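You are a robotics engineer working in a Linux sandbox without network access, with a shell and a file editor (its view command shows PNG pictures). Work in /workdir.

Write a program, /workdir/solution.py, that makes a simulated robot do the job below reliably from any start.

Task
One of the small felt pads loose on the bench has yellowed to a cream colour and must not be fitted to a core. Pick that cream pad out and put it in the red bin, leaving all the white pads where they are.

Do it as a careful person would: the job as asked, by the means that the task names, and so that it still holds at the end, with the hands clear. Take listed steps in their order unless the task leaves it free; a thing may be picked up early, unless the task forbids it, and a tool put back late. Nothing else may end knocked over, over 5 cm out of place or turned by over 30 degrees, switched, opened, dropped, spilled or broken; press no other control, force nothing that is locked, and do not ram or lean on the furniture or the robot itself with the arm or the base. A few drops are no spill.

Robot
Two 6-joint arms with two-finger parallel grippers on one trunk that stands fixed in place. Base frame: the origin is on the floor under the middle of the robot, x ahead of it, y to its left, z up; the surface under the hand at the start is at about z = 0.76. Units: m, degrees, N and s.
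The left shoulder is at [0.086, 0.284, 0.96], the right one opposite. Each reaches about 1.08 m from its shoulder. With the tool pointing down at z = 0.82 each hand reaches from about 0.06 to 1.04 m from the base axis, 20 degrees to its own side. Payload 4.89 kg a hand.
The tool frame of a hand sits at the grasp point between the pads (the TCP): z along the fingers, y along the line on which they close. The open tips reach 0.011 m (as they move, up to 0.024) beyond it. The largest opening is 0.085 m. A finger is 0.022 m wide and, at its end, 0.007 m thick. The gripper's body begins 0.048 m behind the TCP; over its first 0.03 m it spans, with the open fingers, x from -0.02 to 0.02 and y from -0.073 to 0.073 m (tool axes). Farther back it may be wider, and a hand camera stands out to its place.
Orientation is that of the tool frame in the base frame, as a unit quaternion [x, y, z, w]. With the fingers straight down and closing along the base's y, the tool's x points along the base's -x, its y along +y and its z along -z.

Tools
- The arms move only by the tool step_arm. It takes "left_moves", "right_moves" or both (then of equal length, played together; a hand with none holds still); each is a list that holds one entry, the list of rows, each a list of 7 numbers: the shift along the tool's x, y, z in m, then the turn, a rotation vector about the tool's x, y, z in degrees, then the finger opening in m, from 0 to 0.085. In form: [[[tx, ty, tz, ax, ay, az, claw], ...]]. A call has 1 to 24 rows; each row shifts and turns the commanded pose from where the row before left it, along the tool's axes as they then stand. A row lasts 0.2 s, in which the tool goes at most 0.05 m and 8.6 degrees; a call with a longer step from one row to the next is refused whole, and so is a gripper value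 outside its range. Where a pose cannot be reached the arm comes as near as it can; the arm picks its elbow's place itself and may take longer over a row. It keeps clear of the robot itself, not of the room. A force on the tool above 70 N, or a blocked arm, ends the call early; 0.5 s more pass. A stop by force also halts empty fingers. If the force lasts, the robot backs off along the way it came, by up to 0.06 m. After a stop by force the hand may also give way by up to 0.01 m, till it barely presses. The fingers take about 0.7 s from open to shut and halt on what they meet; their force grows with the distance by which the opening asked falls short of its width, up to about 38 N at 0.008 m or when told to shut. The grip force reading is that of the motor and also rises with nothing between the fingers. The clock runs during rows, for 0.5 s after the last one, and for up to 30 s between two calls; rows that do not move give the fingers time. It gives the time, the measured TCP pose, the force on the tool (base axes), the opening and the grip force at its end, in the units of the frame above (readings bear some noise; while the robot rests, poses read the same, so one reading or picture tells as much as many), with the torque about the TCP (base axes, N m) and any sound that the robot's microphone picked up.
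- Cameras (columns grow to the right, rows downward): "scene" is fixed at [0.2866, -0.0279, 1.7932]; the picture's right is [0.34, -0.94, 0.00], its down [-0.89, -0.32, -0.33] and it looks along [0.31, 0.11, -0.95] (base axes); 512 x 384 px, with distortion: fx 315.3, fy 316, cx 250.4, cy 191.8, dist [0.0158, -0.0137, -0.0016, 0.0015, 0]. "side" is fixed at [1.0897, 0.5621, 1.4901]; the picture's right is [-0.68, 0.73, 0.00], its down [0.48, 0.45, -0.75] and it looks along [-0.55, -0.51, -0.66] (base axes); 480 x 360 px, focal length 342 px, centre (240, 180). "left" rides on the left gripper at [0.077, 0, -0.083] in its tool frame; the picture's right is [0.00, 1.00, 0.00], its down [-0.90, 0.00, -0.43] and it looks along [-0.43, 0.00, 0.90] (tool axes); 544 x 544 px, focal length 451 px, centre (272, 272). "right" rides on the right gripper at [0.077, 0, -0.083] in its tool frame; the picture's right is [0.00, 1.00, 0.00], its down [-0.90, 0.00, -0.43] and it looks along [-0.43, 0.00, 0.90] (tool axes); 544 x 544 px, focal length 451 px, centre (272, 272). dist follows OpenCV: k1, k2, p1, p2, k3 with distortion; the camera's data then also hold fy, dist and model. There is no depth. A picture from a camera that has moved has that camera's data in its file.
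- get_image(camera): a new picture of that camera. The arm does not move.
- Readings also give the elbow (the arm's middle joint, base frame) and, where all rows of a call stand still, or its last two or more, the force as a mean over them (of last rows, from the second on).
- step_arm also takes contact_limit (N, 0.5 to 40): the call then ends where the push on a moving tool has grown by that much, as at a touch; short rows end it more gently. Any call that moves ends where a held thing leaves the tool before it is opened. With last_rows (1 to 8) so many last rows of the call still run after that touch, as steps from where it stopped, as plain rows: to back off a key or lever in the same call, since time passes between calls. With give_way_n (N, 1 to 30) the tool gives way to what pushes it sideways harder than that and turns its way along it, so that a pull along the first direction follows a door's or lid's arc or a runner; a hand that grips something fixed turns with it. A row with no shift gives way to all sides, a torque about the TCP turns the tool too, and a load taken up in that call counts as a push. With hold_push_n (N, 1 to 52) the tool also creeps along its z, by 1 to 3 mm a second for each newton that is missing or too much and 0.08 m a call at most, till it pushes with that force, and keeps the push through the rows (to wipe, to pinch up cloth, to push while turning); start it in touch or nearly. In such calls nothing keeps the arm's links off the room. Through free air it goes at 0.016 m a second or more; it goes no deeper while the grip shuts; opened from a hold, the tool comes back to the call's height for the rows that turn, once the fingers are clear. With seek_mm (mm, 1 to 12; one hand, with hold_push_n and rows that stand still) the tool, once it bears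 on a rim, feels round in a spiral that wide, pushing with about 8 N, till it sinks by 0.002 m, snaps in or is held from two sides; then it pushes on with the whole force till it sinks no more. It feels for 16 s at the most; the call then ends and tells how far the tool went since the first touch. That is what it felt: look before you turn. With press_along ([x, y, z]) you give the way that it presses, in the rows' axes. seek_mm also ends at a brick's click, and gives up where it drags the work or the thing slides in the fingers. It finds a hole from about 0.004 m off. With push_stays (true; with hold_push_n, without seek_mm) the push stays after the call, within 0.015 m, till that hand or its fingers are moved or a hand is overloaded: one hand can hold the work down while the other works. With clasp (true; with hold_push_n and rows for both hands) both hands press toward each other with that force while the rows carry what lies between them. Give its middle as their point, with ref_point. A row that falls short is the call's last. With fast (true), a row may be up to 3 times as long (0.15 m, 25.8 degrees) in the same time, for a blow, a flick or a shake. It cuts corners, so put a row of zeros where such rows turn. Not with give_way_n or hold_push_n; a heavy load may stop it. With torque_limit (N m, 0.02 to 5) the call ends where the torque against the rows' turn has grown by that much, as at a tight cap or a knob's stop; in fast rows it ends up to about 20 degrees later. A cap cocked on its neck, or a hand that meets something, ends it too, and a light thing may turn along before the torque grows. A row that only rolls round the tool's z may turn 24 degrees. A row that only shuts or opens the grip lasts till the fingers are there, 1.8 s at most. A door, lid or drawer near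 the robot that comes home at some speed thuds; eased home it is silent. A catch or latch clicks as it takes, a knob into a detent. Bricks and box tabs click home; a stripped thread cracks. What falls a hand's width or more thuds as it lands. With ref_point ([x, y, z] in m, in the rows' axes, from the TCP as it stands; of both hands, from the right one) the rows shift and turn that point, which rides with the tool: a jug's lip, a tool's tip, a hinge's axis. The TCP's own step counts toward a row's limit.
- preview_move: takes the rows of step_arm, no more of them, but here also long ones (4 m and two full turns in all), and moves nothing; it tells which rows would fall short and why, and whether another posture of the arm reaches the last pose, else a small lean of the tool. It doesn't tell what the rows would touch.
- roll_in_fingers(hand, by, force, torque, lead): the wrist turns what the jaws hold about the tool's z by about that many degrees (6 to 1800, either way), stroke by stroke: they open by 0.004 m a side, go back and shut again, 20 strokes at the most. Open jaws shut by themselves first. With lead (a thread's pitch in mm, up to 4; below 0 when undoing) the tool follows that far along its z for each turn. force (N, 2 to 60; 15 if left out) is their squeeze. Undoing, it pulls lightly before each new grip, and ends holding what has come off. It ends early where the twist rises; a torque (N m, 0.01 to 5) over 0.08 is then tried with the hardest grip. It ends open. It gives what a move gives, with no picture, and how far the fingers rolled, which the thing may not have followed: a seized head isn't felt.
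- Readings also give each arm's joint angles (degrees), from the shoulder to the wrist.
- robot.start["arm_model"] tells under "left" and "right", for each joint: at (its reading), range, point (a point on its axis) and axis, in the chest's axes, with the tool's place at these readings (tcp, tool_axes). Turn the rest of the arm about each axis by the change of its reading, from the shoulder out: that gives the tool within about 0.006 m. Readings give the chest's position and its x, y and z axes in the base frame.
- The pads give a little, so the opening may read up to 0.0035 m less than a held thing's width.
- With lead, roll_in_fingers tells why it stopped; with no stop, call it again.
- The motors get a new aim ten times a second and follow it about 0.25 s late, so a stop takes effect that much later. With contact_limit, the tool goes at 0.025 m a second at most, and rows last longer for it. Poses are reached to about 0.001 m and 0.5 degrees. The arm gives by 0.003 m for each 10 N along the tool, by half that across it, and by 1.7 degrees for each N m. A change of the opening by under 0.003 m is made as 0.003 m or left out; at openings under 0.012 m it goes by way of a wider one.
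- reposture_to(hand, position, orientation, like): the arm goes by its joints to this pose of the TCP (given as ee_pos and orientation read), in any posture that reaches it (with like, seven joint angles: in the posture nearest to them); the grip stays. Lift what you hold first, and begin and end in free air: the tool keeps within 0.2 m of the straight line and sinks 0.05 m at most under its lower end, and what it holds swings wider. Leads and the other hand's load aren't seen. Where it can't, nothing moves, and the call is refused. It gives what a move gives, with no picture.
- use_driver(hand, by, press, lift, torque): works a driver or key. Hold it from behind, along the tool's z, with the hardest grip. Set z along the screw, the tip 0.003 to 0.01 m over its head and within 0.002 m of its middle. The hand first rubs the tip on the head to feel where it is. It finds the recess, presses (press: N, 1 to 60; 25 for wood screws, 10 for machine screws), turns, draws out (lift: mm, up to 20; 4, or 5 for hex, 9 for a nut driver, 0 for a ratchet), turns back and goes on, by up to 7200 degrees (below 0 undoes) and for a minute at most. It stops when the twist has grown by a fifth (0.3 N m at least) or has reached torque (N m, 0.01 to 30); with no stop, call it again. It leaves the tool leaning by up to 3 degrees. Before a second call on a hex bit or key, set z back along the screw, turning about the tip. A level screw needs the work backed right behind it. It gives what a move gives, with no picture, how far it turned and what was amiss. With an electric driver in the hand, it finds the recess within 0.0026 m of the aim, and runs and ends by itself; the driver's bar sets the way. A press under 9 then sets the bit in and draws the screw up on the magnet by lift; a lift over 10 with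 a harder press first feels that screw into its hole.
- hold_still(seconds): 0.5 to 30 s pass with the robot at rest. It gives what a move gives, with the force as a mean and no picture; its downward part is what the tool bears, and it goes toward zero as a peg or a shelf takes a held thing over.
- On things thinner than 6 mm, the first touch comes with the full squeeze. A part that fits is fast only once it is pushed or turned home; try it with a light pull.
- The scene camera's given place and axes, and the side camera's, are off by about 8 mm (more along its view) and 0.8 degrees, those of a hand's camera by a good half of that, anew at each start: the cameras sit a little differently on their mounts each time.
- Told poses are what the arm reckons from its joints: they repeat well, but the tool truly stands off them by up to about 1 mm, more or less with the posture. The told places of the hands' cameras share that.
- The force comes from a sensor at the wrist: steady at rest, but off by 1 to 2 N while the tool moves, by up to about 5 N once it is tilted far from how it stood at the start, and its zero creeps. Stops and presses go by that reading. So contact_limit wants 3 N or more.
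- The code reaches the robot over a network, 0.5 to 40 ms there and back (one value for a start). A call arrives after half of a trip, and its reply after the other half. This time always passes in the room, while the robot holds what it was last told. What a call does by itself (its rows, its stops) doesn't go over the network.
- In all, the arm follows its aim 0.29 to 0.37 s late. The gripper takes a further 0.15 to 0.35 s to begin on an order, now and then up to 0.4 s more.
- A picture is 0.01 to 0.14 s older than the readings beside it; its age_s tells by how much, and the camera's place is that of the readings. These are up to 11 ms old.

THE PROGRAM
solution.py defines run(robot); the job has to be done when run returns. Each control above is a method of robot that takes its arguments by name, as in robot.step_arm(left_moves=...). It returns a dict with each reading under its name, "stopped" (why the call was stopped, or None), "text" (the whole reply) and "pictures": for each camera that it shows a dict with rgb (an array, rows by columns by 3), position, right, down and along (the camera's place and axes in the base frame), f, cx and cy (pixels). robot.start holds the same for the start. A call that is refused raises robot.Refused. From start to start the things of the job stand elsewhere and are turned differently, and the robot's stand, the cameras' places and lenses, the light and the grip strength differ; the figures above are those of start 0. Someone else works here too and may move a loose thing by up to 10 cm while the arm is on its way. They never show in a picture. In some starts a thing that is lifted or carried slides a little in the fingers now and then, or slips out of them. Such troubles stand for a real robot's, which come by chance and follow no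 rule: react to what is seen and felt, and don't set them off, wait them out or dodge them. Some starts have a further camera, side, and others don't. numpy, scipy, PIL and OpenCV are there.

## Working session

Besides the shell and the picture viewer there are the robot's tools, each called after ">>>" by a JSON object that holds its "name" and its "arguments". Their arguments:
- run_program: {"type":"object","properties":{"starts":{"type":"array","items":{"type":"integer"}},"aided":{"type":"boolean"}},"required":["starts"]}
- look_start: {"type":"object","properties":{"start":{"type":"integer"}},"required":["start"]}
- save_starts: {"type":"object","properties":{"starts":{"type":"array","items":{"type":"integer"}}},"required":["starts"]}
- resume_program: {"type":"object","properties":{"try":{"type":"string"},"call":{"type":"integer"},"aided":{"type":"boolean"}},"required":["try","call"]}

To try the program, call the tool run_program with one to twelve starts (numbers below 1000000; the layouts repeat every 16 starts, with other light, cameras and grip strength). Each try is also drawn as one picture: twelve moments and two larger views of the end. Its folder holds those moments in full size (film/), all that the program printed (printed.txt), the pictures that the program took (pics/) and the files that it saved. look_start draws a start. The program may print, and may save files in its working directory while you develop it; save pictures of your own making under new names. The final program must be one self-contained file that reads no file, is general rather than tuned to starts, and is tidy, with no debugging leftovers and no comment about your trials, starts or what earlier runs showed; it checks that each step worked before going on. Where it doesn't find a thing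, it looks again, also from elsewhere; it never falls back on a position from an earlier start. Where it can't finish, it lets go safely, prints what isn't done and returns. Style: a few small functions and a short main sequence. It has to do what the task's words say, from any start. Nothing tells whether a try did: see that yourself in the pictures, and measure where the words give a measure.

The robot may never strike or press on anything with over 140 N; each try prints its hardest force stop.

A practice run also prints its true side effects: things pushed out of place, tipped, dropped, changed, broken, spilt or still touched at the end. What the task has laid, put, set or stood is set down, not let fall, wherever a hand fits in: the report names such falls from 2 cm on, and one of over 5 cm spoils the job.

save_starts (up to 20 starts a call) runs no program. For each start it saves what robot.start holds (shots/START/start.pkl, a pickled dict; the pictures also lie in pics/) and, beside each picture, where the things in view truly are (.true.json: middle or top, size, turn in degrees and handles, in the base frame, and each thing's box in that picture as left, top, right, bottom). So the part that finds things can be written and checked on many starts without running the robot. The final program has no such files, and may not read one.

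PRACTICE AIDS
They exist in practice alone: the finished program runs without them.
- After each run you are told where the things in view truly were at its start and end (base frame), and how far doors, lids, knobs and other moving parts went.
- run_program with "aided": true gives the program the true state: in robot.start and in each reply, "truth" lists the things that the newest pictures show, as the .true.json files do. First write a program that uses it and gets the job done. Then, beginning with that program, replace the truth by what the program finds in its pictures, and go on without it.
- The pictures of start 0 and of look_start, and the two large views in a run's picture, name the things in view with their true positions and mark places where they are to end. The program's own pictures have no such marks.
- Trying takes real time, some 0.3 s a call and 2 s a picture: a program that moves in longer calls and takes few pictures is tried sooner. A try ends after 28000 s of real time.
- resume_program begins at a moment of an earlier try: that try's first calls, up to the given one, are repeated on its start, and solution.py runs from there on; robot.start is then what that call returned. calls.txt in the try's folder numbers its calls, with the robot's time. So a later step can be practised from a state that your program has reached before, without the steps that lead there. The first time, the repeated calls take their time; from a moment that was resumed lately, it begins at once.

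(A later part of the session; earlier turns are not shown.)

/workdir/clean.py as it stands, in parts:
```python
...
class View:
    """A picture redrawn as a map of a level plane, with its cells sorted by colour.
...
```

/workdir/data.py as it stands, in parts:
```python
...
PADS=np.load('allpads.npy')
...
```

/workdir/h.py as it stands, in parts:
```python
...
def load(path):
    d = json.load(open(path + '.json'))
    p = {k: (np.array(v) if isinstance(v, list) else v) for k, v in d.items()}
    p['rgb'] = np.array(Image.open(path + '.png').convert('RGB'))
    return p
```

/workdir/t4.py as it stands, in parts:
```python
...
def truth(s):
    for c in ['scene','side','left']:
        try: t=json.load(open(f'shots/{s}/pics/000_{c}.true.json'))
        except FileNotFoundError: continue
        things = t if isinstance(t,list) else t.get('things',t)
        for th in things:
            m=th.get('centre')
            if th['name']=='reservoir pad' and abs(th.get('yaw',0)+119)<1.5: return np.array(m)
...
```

>>> {"name": "run_program", "arguments": {"starts": [367,400,402,405,406,407]}}

```text
start 367: the program ran to its end; ended at 93 s after 54 calls; force stops 0; side effects: none; picture: runs/015_start367/film.png
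truly, at the start (base frame, m): reservoir pad middle [0.962, 0.246, 0.769], turned -119.0 degrees; reject bin middle [0.954, -0.164, 0.802], turned -87.0 degrees; reservoir pad middle [0.79, 0.24, 0.769], turned -90.0 degrees; reservoir pad middle [0.8, 0.29, 0.775], turned -90.0 degrees; reservoir pad middle [0.802, 0.182, 0.769], turned 35.0 degrees; reservoir pad middle [0.8, 0.13, 0.769], turned -90.0 degrees; reservoir pad middle [0.838, 0.217, 0.769], turned 100.0 degrees; reservoir pad middle [0.81, 0.08, 0.769], turned -90.0 degrees
truly, at the end (base frame, m): reservoir pad middle [0.953, -0.162, 0.772], turned -89.0 degrees; reject bin middle [0.954, -0.164, 0.802], turned -87.0 degrees; bench scale tare button middle [0.674, -0.485, 0.779], slid to -0.0 (shut 0.0, open 0.002)
truly, parts that move: bench scale tare button slides from 0 (shut) to 2 (open) mm: -0 at the start, -0 to -0 on the way, -0 at the end
glaring [0.974, 0.249, 0.769] y60 a30
creep left [0.967, 0.25, 0.829] short -0.000 y-10 w0.085
cream [0.973, 0.249, 0.769] y63 a526
glaring [0.963, 0.256, 0.769] y61 a130
creep left [0.962, 0.246, 0.788] short 0.000 y61 w0.050
DROP at [0.602, 0.233, 0.922]
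Setback: the held thing left the tool
cream [0.598, 0.234, 0.769] y-20 a820
cream [0.6, 0.235, 0.769] y154 a809
creep right [0.599, 0.234, 0.786] short 0.000 y-26 w0.050
creep right [0.949, -0.16, 0.79] short 0.007 y91 w0.015 touch
The cream pad is in the red bin.

start 400: the program ran to its end; ended at 162 s after 123 calls; force stops 0; side effects: pad was dropped, not set down; reservoir pad was let fall 15 cm into its place; picture: runs/015_start400/film.png
truly, at the start (base frame, m): reservoir pad middle [0.912, 0.246, 0.769], turned -119.0 degrees; reject bin middle [0.507, -0.175, 0.802], turned -52.0 degrees; reservoir pad middle [0.75, 0.29, 0.775], turned -90.0 degrees; reservoir pad middle [0.74, 0.24, 0.769], turned -90.0 degrees; reservoir pad middle [0.752, 0.182, 0.769], turned 35.0 degrees; reservoir pad middle [0.788, 0.217, 0.769], turned 100.0 degrees; reservoir pad middle [0.812, 0.276, 0.769], turned -46.0 degrees; reservoir pad middle [0.829, 0.305, 0.769], turned -30.0 degrees; wick sleeve middle [0.797, 0.405, 0.773], turned -102.0 degrees; reservoir pad middle [0.75, 0.13, 0.769], turned -90.0 degrees; wick sleeve middle [0.798, 0.41, 0.773], turned -104.0 degrees; reservoir pad middle [0.832, 0.342, 0.769], turned 5.0 degrees; reservoir pad middle [0.805, 0.168, 0.769], turned 60.0 degrees; reservoir pad middle [0.835, 0.208, 0.769], turned 20.0 degrees; reservoir pad middle [0.852, 0.266, 0.769], turned -18.0 degrees; wick sleeve middle [0.801, 0.419, 0.77], turned -105.0 degrees
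truly, at the end (base frame, m): reservoir pad middle [0.62, -0.102, 0.769], turned 76.0 degrees; reject bin middle [0.507, -0.175, 0.802], turned -52.0 degrees; bench scale tare button middle [0.624, -0.485, 0.779], slid to -0.0 (shut 0.0, open 0.002); batch card middle [0.66, -0.63, 0.761], turned -86.0 degrees
truly, parts that move: bench scale tare button slides from 0 (shut) to 2 (open) mm: -0 at the start, -0 to -0 on the way, -0 at the end
cream [0.913, 0.242, 0.769] y60 a831
cream [0.917, 0.247, 0.769] y62 a851
creep left [0.912, 0.247, 0.786] short -0.000 y62 w0.050
DROP at [0.588, -0.088, 0.941]
Setback: the held thing left the tool
other [0.621, -0.102, 0.769] y0 a496
cream [0.616, -0.103, 0.769] y76 a786
other [0.618, -0.103, 0.769] y167 a744
Setback: the cream pad is no longer seen where it was
other [0.621, -0.102, 0.769] y0 a509
cream [0.617, -0.105, 0.769] y166 a792
other [0.617, -0.104, 0.769] y74 a652
Setback: the cream pad is no longer seen where it was
other [0.621, -0.102, 0.769] y180 a499
cream [0.615, -0.104, 0.769] y76 a783
other [0.619, -0.103, 0.769] y-12 a725
Setback: the cream pad is no longer seen where it was
other [0.621, -0.102, 0.769] y180 a503
cream [0.617, -0.104, 0.769] y166 a790
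other [0.617, -0.103, 0.769] y76 a651
Setback: the cream pad is no longer seen where it was
other [0.621, -0.102, 0.769] y180 a509
cream [0.617, -0.104, 0.769] y166 a791
other [0.617, -0.104, 0.769] y74 a640
Setback: the cream pad is no longer seen where it was
other [0.621, -0.102, 0.769] y180 a503
cream [0.617, -0.105, 0.769] y166 a799
other [0.617, -0.104, 0.769] y74 a634
Setback: the cream pad is no longer seen where it was
other [0.621, -0.102, 0.769] y180 a497
cream [0.617, -0.104, 0.769] y166 a789
other [0.617, -0.104, 0.769] y74 a654
Setback: the cream pad is no longer seen where it was
other [0.621, -0.102, 0.769] y0 a503
cream [0.616, -0.103, 0.769] y76 a792
other [0.618, -0.102, 0.769] y167 a746
Setback: the cream pad is no longer seen where it was
other [0.622, -0.102, 0.769] y180 a480
cream [0.617, -0.104, 0.769] y-14 a796
other [0.617, -0.103, 0.769] y74 a644
Setback: the cream pad is no longer seen where it was
Not done: the cream pad is not in the red bin.

start 402: the program ran to its end; ended at 191 s after 146 calls; force stops 0; side effects: none; picture: runs/015_start402/film.png
truly, at the start (base frame, m): reservoir pad middle [0.912, 0.196, 0.769], turned -119.0 degrees; reject bin middle [0.56, -0.213, 0.802], turned 164.0 degrees; reservoir pad middle [0.74, 0.19, 0.769], turned -90.0 degrees; reservoir pad middle [0.75, 0.24, 0.775], turned -90.0 degrees; reservoir pad middle [0.752, 0.132, 0.769], turned 35.0 degrees; reservoir pad middle [0.75, 0.08, 0.769], turned -90.0 degrees; bench scale tare button middle [0.624, -0.535, 0.779], slid to -0.0 (shut 0.0, open 0.002); bench scale middle [0.71, -0.48, 0.769], turned -90.0 degrees; reservoir pad middle [0.788, 0.167, 0.769], turned 100.0 degrees; reservoir pad middle [0.76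, 0.03, 0.769], turned -90.0 degrees; reservoir pad middle [0.805, 0.118, 0.769], turned 60.0 degrees; reservoir pad middle [0.812, 0.226, 0.769], turned -46.0 degrees; reservoir pad middle [0.74, -0.03, 0.769], turned -90.0 degrees; reservoir pad middle [0.835, 0.158, 0.769], turned 20.0 degrees; reservoir pad middle [0.818, 0.065, 0.769], turned 130.0 degrees; reservoir pad middle [0.829, 0.255, 0.769], turned -30.0 degrees
truly, at the end (base frame, m): reservoir pad middle [0.666, -0.078, 0.769], turned 168.0 degrees; reject bin middle [0.617, -0.204, 0.802], turned 164.0 degrees; bench scale tare button middle [0.624, -0.535, 0.779], slid to -0.0 (shut 0.0, open 0.002); batch card middle [0.66, -0.68, 0.761], turned -86.0 degrees; bench scale middle [0.71, -0.48, 0.769], turned -90.0 degrees
truly, parts that move: bench scale tare button slides from 0 (shut) to 2 (open) mm: -0 at the start, -0 to -0 on the way, -0 at the end
cream [0.912, 0.197, 0.769] y61 a927
cream [0.912, 0.195, 0.769] y61 a910
creep left [0.913, 0.196, 0.786] short 0.001 y61 w0.051
DROP at [0.67, -0.076, 0.934]
Setback: the held thing left the tool
cream [0.669, -0.075, 0.769] y74 a327
cream [0.668, -0.078, 0.769] y163 a285
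other [0.669, -0.072, 0.775] y136 U a39
Setback: the cream pad is no longer seen where it was
cream [0.669, -0.074, 0.769] y76 a334
cream [0.668, -0.075, 0.769] y74 a255
cream [0.67, -0.07, 0.769] y76 a204
creep right [0.663, -0.075, 0.786] short 0.010 y76 w0.036 touch
Setback: the fingers met something on their way down
cream [0.666, -0.074, 0.769] y76 a414
cream [0.666, -0.078, 0.769] y-14 a244
other [0.666, -0.071, 0.775] y140 U a26
Setback: the cream pad is no longer seen where it was
cream [0.666, -0.074, 0.769] y77 a504
cream [0.665, -0.075, 0.769] y76 a324
other [0.666, -0.071, 0.775] y134 U a61
Setback: the cream pad is no longer seen where it was
cream [0.666, -0.075, 0.769] y77 a287
cream [0.666, -0.075, 0.769] y76 a446
other [0.666, -0.072, 0.775] y137 U a129
Setback: the cream pad is no longer seen where it was
cream [0.666, -0.075, 0.769] y76 a388
cream [0.666, -0.078, 0.769] y-14 a273
other [0.666, -0.071, 0.775] y140 U a24
Setback: the cream pad is no longer seen where it was
cream [0.666, -0.075, 0.769] y76 a545
cream [0.665, -0.075, 0.769] y77 a280
other [0.667, -0.071, 0.775] y130 U a24
Setback: the cream pad is no longer seen where it was
cream [0.666, -0.074, 0.769] y77 a613
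cream [0.666, -0.077, 0.769] y166 a203
other [0.666, -0.071, 0.775] y146 U a31
Setback: the cream pad is no longer seen where it was
cream [0.666, -0.074, 0.769] y77 a341
cream [0.666, -0.078, 0.769] y-14 a293
other [0.666, -0.07, 0.775] y142 U a38
Setback: the cream pad is no longer seen where it was
Not done: the cream pad is not in the red bin.

start 405: the program ran to its end; ended at 82 s after 49 calls; force stops 0; side effects: none; picture: runs/015_start405/film.png
truly, at the start (base frame, m): reservoir pad middle [0.912, 0.246, 0.769], turned -119.0 degrees; reject bin middle [0.627, -0.162, 0.802], turned 147.0 degrees; bench scale tare button middle [0.624, -0.485, 0.779], slid to -0.0 (shut 0.0, open 0.002); bench scale middle [0.71, -0.43, 0.769], turned -90.0 degrees; reservoir pad middle [0.74, 0.02, 0.769], turned -90.0 degrees
truly, at the end (base frame, m): reservoir pad middle [0.642, -0.156, 0.772], turned 175.0 degrees; reject bin middle [0.627, -0.162, 0.802], turned 147.0 degrees; bench scale tare button middle [0.624, -0.485, 0.779], slid to -0.0 (shut 0.0, open 0.002); batch card middle [0.66, -0.63, 0.761], turned -86.0 degrees
truly, parts that move: bench scale tare button slides from 0 (shut) to 2 (open) mm: -0 at the start, -0 to -0 on the way, -0 at the end
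cream [0.912, 0.244, 0.769] y61 a951
cream [0.914, 0.246, 0.769] y61 a937
creep left [0.912, 0.245, 0.786] short -0.001 y61 w0.051
DROP at [0.802, 0.083, 0.917]
Setback: the held thing left the tool
cream [0.805, 0.086, 0.769] y23 a973
cream [0.801, 0.089, 0.769] y27 a948
cream [0.805, 0.085, 0.769] y204 a978
creep right [0.795, 0.082, 0.786] short 0.001 y24 w0.037
creep right [0.633, -0.155, 0.788] short 0.002 y-5 w0.015 touch
The cream pad is in the red bin.

start 406: the program ran to its end; ended at 259 s after 150 calls; force stops 0; side effects: pad was dropped, not set down; reservoir pad was let fall 11 cm into its place; picture: runs/015_start406/film.png
truly, at the start (base frame, m): reservoir pad middle [0.912, 0.247, 0.769], turned -119.0 degrees; reject bin middle [0.626, -0.146, 0.802], turned 130.0 degrees; reservoir pad middle [0.75, 0.29, 0.775], turned -90.0 degrees; wick sleeve middle [0.797, 0.406, 0.773], turned -102.0 degrees; wick sleeve middle [0.798, 0.411, 0.773], turned -104.0 degrees; wick sleeve middle [0.801, 0.42, 0.77], turned -105.0 degrees; wick sleeve middle [0.797, 0.426, 0.766], turned -14.0 degrees; wick sleeve middle [0.797, 0.442, 0.765], turned -50.0 degrees; wick sleeve middle [0.79, 0.494, 0.776], turned 18.0 degrees; wick sleeve middle [0.811, 0.414, 0.768], turned -56.0 degrees; wick sleeve middle [0.808, 0.427, 0.768], turned -23.0 degrees; wick sleeve middle [0.802, 0.427, 0.765], turned -15.0 degrees; reservoir pad middle [0.74, 0.24, 0.769], turned -90.0 degrees; wick sleeve middle [0.812, 0.404, 0.765], turned -45.0 degrees; wick sleeve middle [0.806, 0.449, 0.768], turned -31.0 degrees; wick sleeve middle [0.81, 0.448, 0.769], turned -13.0 degrees
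truly, at the end (base frame, m): reservoir pad middle [0.765, 0.057, 0.773], turned -97.0 degrees; reject bin middle [0.626, -0.146, 0.802], turned 130.0 degrees; bench scale tare button middle [0.624, -0.485, 0.779], slid to -0.0 (shut 0.0, open 0.002); batch card middle [0.66, -0.63, 0.761], turned -86.0 degrees
truly, parts that move: bench scale tare button slides from 0 (shut) to 2 (open) mm: -0 at the start, -0 to -0 on the way, -0 at the end
cream [0.913, 0.251, 0.769] y60 a950
cream [0.909, 0.25, 0.769] y61 a929
creep left [0.912, 0.247, 0.786] short -0.001 y61 w0.050
DROP at [0.78, 0.062, 0.922]
Setback: the held thing left the tool
cream [0.778, 0.056, 0.769] y63 a730
cream [0.776, 0.049, 0.769] y59 a669
creep right [0.775, 0.052, 0.786] short 0.007 y-31 w0.038 touch
Setback: the fingers met something on their way down
cream [0.778, 0.056, 0.769] y64 a731
cream [0.778, 0.053, 0.769] y61 a670
cream [0.775, 0.059, 0.769] y157 a834
creep right [0.775, 0.051, 0.786] short 0.013 y-23 w0.041 touch
Setback: the fingers met something on their way down
cream [0.772, 0.056, 0.769] y73 a663
cream [0.772, 0.054, 0.769] y73 a643
cream [0.768, 0.06, 0.769] y169 a729
creep right [0.764, 0.049, 0.786] short 0.013 y79 w0.038 touch
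Setback: the fingers met something on their way down
cream [0.772, 0.056, 0.769] y73 a664
cream [0.772, 0.055, 0.769] y74 a643
cream [0.768, 0.06, 0.769] y-13 a722
creep right [0.765, 0.049, 0.786] short 0.014 y77 w0.038 touch
Setback: the fingers met something on their way down
cream [0.772, 0.056, 0.769] y73 a673
cream [0.772, 0.054, 0.769] y73 a634
cream [0.768, 0.06, 0.769] y-11 a736
creep right [0.77, 0.053, 0.786] short 0.014 y-11 w0.036 touch
Setback: the fingers met something on their way down
cream [0.772, 0.057, 0.769] y73 a699
cream [0.772, 0.055, 0.769] y77 a662
cream [0.769, 0.06, 0.769] y167 a742
creep right [0.765, 0.05, 0.786] short 0.009 y77 w0.037 touch
Setback: the fingers met something on their way down
cream [0.771, 0.057, 0.769] y74 a816
cream [0.772, 0.056, 0.769] y71 a789
cream [0.768, 0.06, 0.769] y170 a879
creep right [0.767, 0.054, 0.786] short 0.013 y80 w0.037 touch
Setback: the fingers met something on their way down
cream [0.772, 0.059, 0.769] y76 a893
cream [0.772, 0.058, 0.769] y76 a870
cream [0.769, 0.062, 0.769] y80 a938
creep right [0.766, 0.052, 0.786] short 0.008 y80 w0.036 touch
Setback: the fingers met something on their way down
cream [0.771, 0.059, 0.769] y76 a891
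cream [0.771, 0.06, 0.769] y77 a915
cream [0.771, 0.055, 0.769] y74 a844
creep right [0.766, 0.057, 0.786] short 0.014 y-16 w0.038 touch
Setback: the fingers met something on their way down
Not done: the cream pad is not in the red bin.

start 407: the program ran to its end; ended at 197 s after 139 calls; force stops 0; side effects: pad was dropped, not set down; reservoir pad was let fall 13 cm into its place; picture: runs/015_start407/film.png
truly, at the start (base frame, m): reservoir pad middle [0.912, 0.247, 0.769], turned -119.0 degrees; reject bin middle [0.831, -0.134, 0.802], turned -82.0 degrees; reservoir pad middle [0.75, 0.29, 0.775], turned -90.0 degrees; reservoir pad middle [0.74, 0.24, 0.769], turned -90.0 degrees; wick sleeve middle [0.797, 0.406, 0.773], turned -102.0 degrees; wick sleeve middle [0.798, 0.411, 0.773], turned -104.0 degrees; wick sleeve middle [0.801, 0.42, 0.77], turned -105.0 degrees; wick sleeve middle [0.797, 0.426, 0.766], turned -14.0 degrees; wick sleeve middle [0.811, 0.414, 0.768], turned -56.0 degrees; wick sleeve middle [0.808, 0.427, 0.768], turned -23.0 degrees; wick sleeve middle [0.802, 0.427, 0.765], turned -15.0 degrees; wick sleeve middle [0.812, 0.404, 0.765], turned -45.0 degrees; reservoir pad middle [0.812, 0.276, 0.769], turned -46.0 degrees; wick sleeve middle [0.797, 0.442, 0.765], turned -50.0 degrees; wick sleeve middle [0.794, 0.446, 0.765], turned -50.0 degrees; wick sleeve middle [0.801, 0.439, 0.765], turned -50.0 degrees
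truly, at the end (base frame, m): reservoir pad middle [0.676, 0.253, 0.769], turned -174.0 degrees; reject bin middle [0.831, -0.134, 0.802], turned -82.0 degrees; bench scale tare button middle [0.624, -0.485, 0.779], slid to -0.0 (shut 0.0, open 0.002); batch card middle [0.66, -0.63, 0.761], turned -86.0 degrees
truly, parts that move: bench scale tare button slides from 0 (shut) to 2 (open) mm: -0 at the start, -0 to -0 on the way, -0 at the end
cream [0.908, 0.246, 0.769] y60 a932
cream [0.911, 0.244, 0.769] y60 a918
creep left [0.911, 0.247, 0.786] short 0.001 y60 w0.051
DROP at [0.675, 0.253, 0.934]
Setback: the held thing left the tool
Setback: too few white pads are in view to judge colours by
Setback: too few white pads are in view to judge colours by
Setback: too few white pads are in view to judge colours by
Setback: too few white pads are in view to judge colours by
Setback: too few white pads are in view to judge colours by
Setback: too few white pads are in view to judge colours by
Setback: too few white pads are in view to judge colours by
Setback: too few white pads are in view to judge colours by
Setback: too few white pads are in view to judge colours by
Not done: the cream pad is not in the red bin.
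```

```bash
cd /workdir && for s in 400 402 406 407; do echo $s; ls runs/015_start$s/pics/*.png | sed 's/.*pics.//' | head -30 | tr '\n' ' '; echo; done; cat h.py; cat data.py
```

```text
400
000_left.png 000_right.png 000_scene.png 000_side.png 004_scene.png 005_side.png 007_left.png 010_left.png 012_left.png 029_scene.png 030_side.png 032_right.png 035_right.png 037_right.png 039_right.png 042_right.png 044_scene.png 045_side.png 047_right.png 050_right.png 052_right.png 054_right.png 057_scene.png 058_side.png 060_right.png 063_right.png 065_right.png 067_right.png 070_scene.png 071_side.png 
402
000_left.png 000_right.png 000_scene.png 000_side.png 004_scene.png 005_side.png 007_left.png 010_left.png 012_left.png 029_scene.png 030_side.png 032_right.png 035_right.png 037_right.png 040_right.png 042_right.png 044_right.png 047_scene.png 048_side.png 050_right.png 053_right.png 055_right.png 057_right.png 060_right.png 069_scene.png 070_side.png 072_right.png 075_right.png 077_right.png 079_right.png 
406
000_left.png 000_right.png 000_scene.png 000_side.png 004_scene.png 005_side.png 007_left.png 010_left.png 012_left.png 029_scene.png 030_side.png 033_right.png 035_right.png 037_right.png 047_scene.png 048_side.png 051_right.png 053_right.png 055_right.png 066_scene.png 067_side.png 070_right.png 072_right.png 074_right.png 084_scene.png 085_side.png 087_right.png 090_right.png 092_right.png 101_scene.png 
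407
000_left.png 000_right.png 000_scene.png 000_side.png 004_scene.png 005_side.png 007_left.png 010_left.png 012_left.png 029_scene.png 030_side.png 033_right.png 035_right.png 037_right.png 039_right.png 042_right.png 045_scene.png 046_side.png 049_right.png 051_right.png 053_right.png 055_right.png 058_right.png 061_scene.png 062_side.png 065_right.png 067_right.png 069_right.png 071_right.png 074_right.png 
import json, numpy as np, cv2
from PIL import Image
def load(path):
    d = json.load(open(path + '.json'))
    p = {k: (np.array(v) if isinstance(v, list) else v) for k, v in d.items()}
    p['rgb'] = np.array(Image.open(path + '.png').convert('RGB'))
    return p
import glob, json, pickle, os, re
from h import *
from t4 import truth
def all_pads():
    """All pads relative to the cream pad."""
    out=[]
    for s in list(range(16))+list(range(300,400)):
        c=truth(s%16)
        for f in glob.glob(f'shots/{s}/pics/*.true.json'):
            for th in json.load(open(f))['things']:
                if th['name']=='reservoir pad':
                    r=np.array(th['centre'])-[c[0],c[1],0]
                    if all(np.linalg.norm(r-o[:3])>0.008 for o in out): out.append(np.array([*r,th['yaw']]))
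    return np.array(out)
if not os.path.exists('allpads.npy'): np.save('allpads.npy', all_pads())
PADS=np.load('allpads.npy')
def run_pics(d):
    return sorted(f[:-4] for f in glob.glob(d+'/pics/*.png') if not os.path.basename(f).startswith('000'))
```

```bash
cd /workdir && cat > sheet.py <<'E'
import sys
from PIL import Image, ImageDraw
def sheet(files,out,cols=3,size=460):
    rows=(len(files)+cols-1)//cols
    im=Image.new('RGB',(cols*size,rows*size))
    for i,f in enumerate(files):
        p=Image.open(f).convert('RGB'); p.thumbnail((size,size))
        ImageDraw.Draw(p).text((4,4),f.replace('runs/','').replace('/pics/',' '),fill=(255,0,255))
        im.paste(p,(i%cols*size,i//cols*size))
    im.save(out)
if __name__=='__main__':
    fs=[]
    for a in sys.argv[2:]:
        d,ns=a.split(':')
        import glob
        for n in ns.split(','): fs+=glob.glob(f'runs/{d}/pics/{n}_*.png')
    sheet(fs,sys.argv[1])
E
python sheet.py sheetA.png 015_start400:035,037,039,042,052,054; python sheet.py sheetB.png 015_start402:040,042,044 015_start406:033,035,037; python sheet.py sheetC.png 015_start407:033,035,037,039,042,007
```

```text
(no output)
```

View /workdir/sheetA.png

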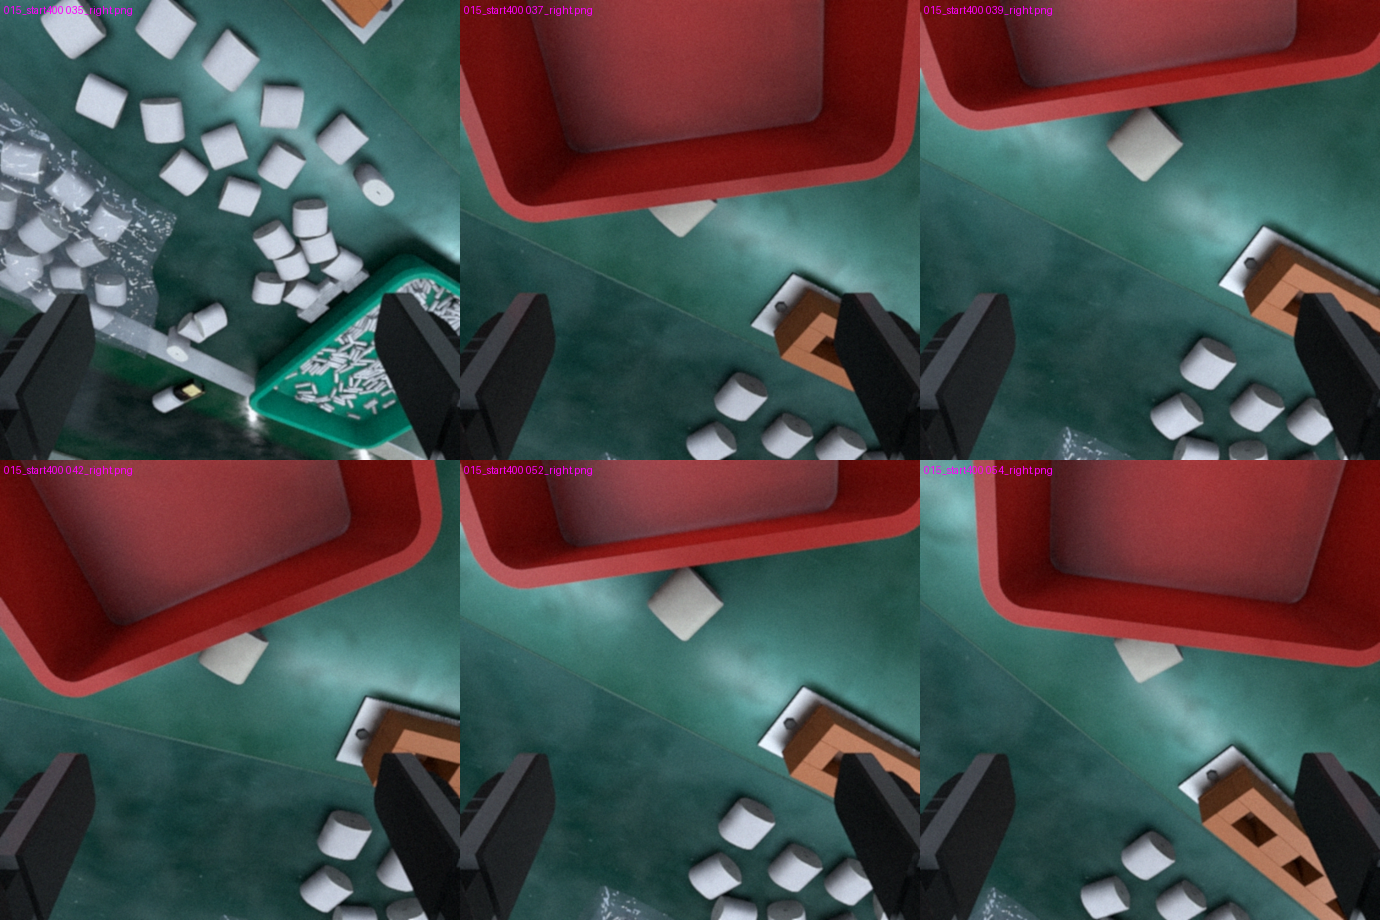

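View /workdir/sheetB.png

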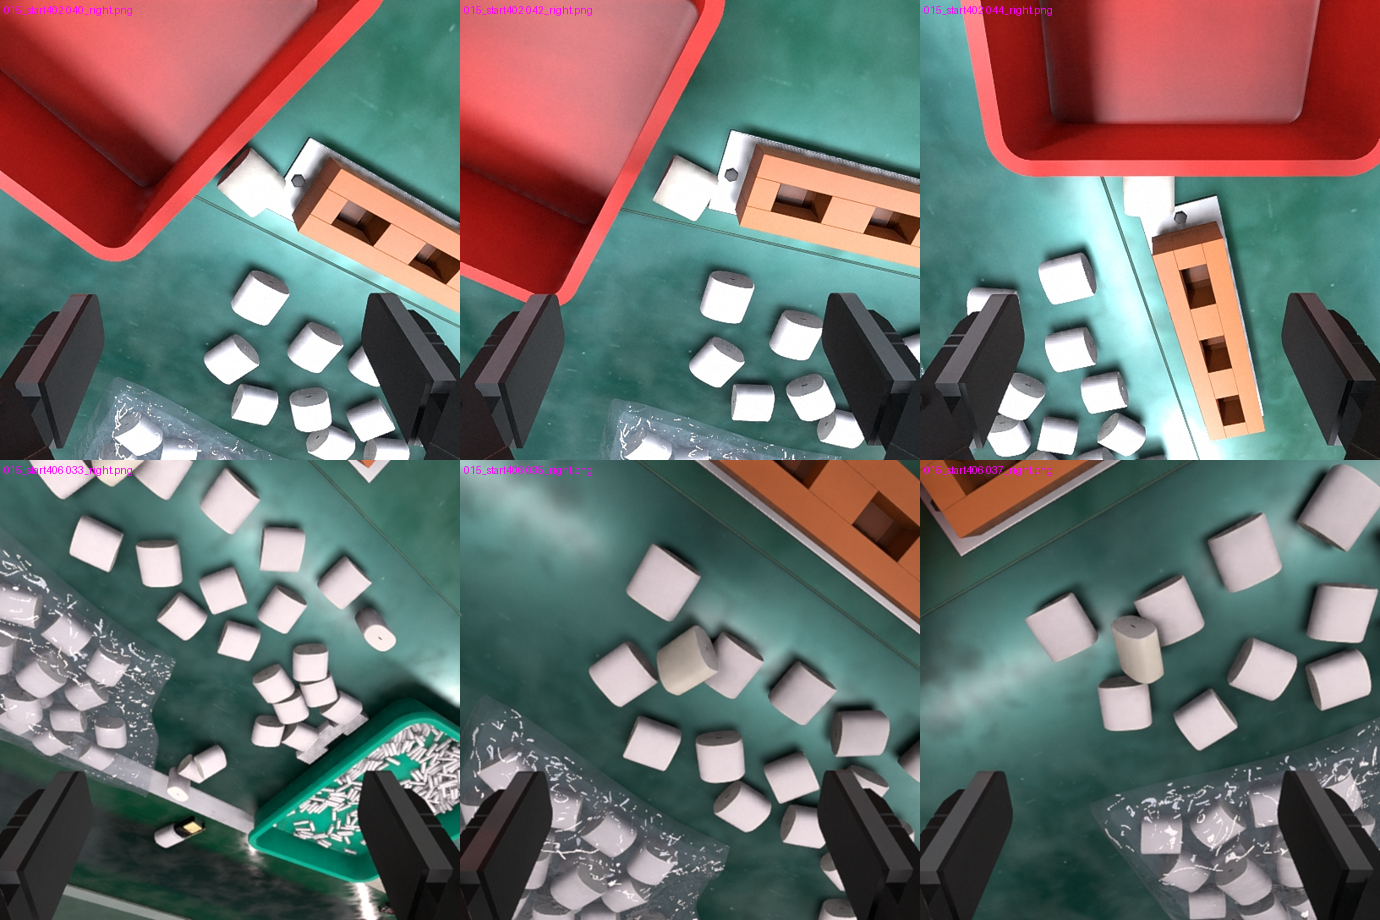

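View /workdir/sheetC.png

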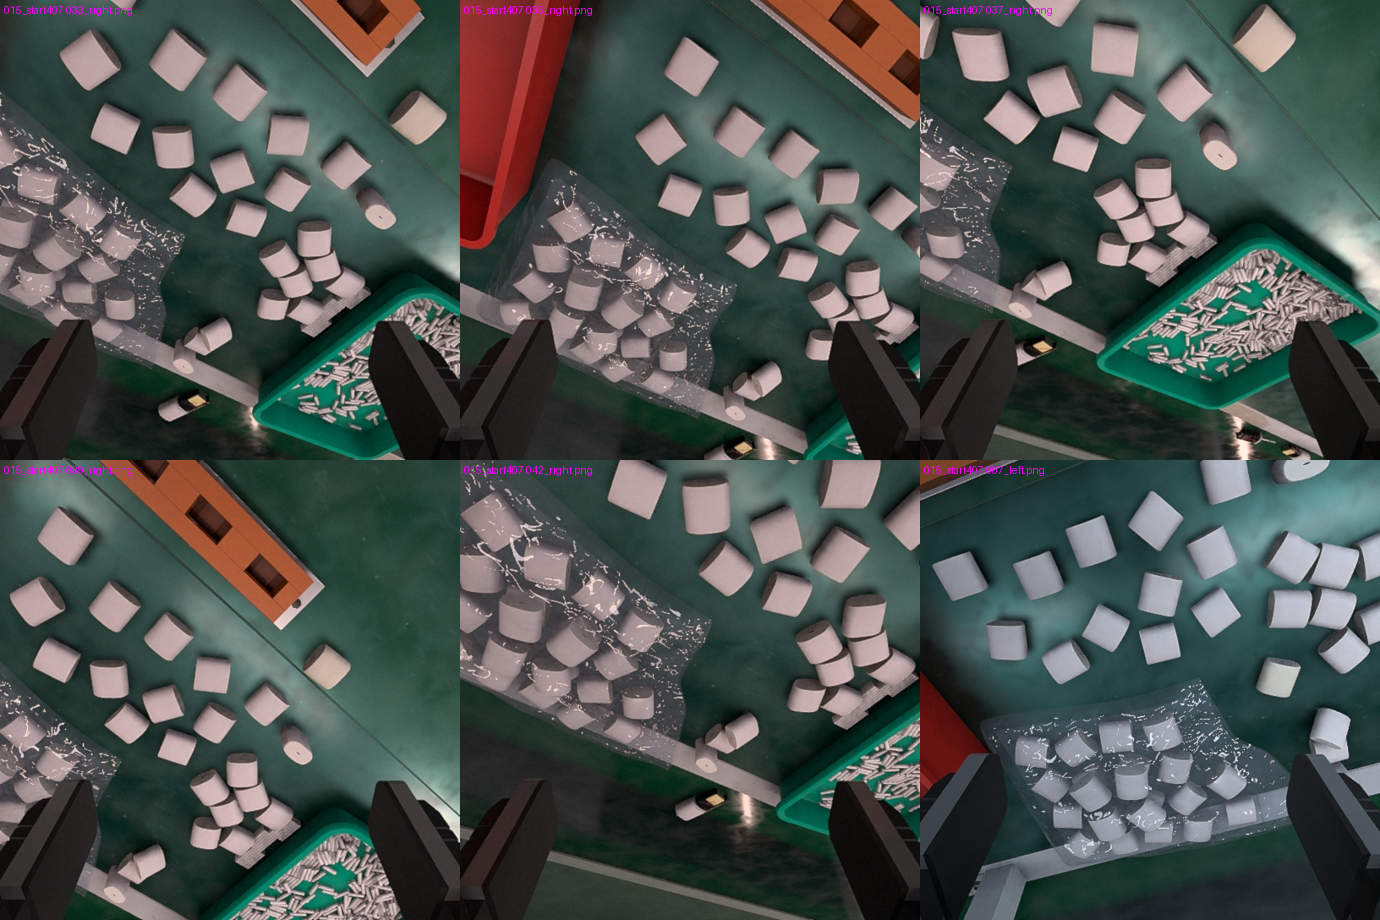

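```bash
cd /workdir && cat > t13.py <<'E'
from data import *
import clean as S
from multiprocessing import Pool
def cast(p,t):
    v=S.View(p,t[:2]+[-0.1,-0.08],0.2,0.002)
    m=np.zeros_like(v.seen)
    pts=np.array([q[:2]+t[:2] for q in PADS])
    d=np.linalg.norm(v.xy[:,:,None]-pts,axis=3).min(2)
    near=(d<0.03)&v.seen
    if near.sum()<500: return None
    m=near&(v.level>np.percentile(v.level[near],75))&(v.peak<250)
    if m.sum()<50: return None
    w=np.median(v.tint[m],axis=0)
    far=(d>0.03)&v.seen&(v.level>25)
    b=np.median(v.tint[far],axis=0)
    return (*w,*b,np.median(v.level[m]))
def one(s):
    t=truth(s%16); out=[]
    for cam in ('scene','side','left','right'):
        f=glob.glob(f'shots/{s}/pics/*{cam}.png')
        if f:
            c=cast(load(f[0][:-4]),t)
            if c: out.append((s,cam,*c))
    return out
if __name__=='__main__':
    ss=list(range(16))+list(range(100,120))+list(range(300,400))
    with Pool(2) as P: R=sum(P.map(one,ss),[])
    for cam in ('scene','side','left','right'):
        A=np.array([r[2:] for r in R if r[1]==cam])
        if not len(A): continue
        g=A[:,1]-A[:,0]; y=A[:,:2].mean(1); bg=A[:,3]-A[:,2]
        q=lambda v:np.round(np.percentile(v,[0,2,10,50,90,98,100]),3)
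        print(cam,len(A),'\n green',q(g),'\n yellow',q(y),'\n benchgreen',q(bg),'\n bench-white',q(bg-g),'\n level',q(A[:,4]))
E
python t13.py
python - <<'E'
import sys; sys.path.insert(0,'/workdir')
import os; os.chdir('/workdir')
from t13 import *
print(cast(load('runs/015_start407/pics/033_right'),truth(7)), cast(load('runs/015_start407/pics/007_left'),truth(7)))
E
```

```text
scene 135 
 green [-0.092 -0.071 -0.055 -0.016  0.015  0.051  0.105] 
 yellow [-0.143 -0.089 -0.048 -0.001  0.035  0.069  0.103] 
 benchgreen [0.201 0.239 0.298 0.387 0.459 0.513 0.559] 
 bench-white [0.24  0.281 0.321 0.408 0.455 0.477 0.499] 
 level [172.254 180.041 190.209 213.962 238.028 241.36  243.155]
side 134 
 green [-0.095 -0.064 -0.055 -0.022  0.01   0.043  0.076] 
 yellow [-0.085 -0.078 -0.046 -0.     0.038  0.091  0.098] 
 benchgreen [0.068 0.162 0.26  0.368 0.469 0.511 0.542] 
 bench-white [0.097 0.171 0.289 0.384 0.483 0.509 0.532] 
 level [160.856 179.142 195.243 216.326 240.324 245.913 248.502]
left 133 
 green [-0.149 -0.121 -0.061 -0.027  0.013  0.043  0.166] 
 yellow [-0.208 -0.091 -0.043  0.002  0.049  0.097  0.128] 
 benchgreen [0.053 0.175 0.277 0.344 0.419 0.487 0.538] 
 bench-white [0.041 0.267 0.318 0.367 0.428 0.477 0.503] 
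 level [ 34.816 172.977 188.904 209.877 233.685 242.22  246.241]
right 134 
 green [-0.094 -0.076 -0.057 -0.017  0.021  0.064  0.154] 
 yellow [-0.164 -0.108 -0.065 -0.012  0.04   0.062  0.072] 
 benchgreen [-0.01   0.008  0.033  0.101  0.22   0.323  0.507] 
 bench-white [0.036 0.051 0.071 0.118 0.229 0.343 0.418] 
 level [ 71.84   94.385 138.775 194.983 228.504 238.131 240.791]
(np.float64(0.13581161201000214), np.float64(0.00040117796743288636), np.float64(-0.23283904045820236), np.float64(0.07281854003667831), np.float32(178.65227)) (np.float64(-0.07394497096538544), np.float64(-0.06319540739059448), np.float64(-0.3288015127182007), np.float64(-0.015439777169376612), np.float32(184.06198))
```

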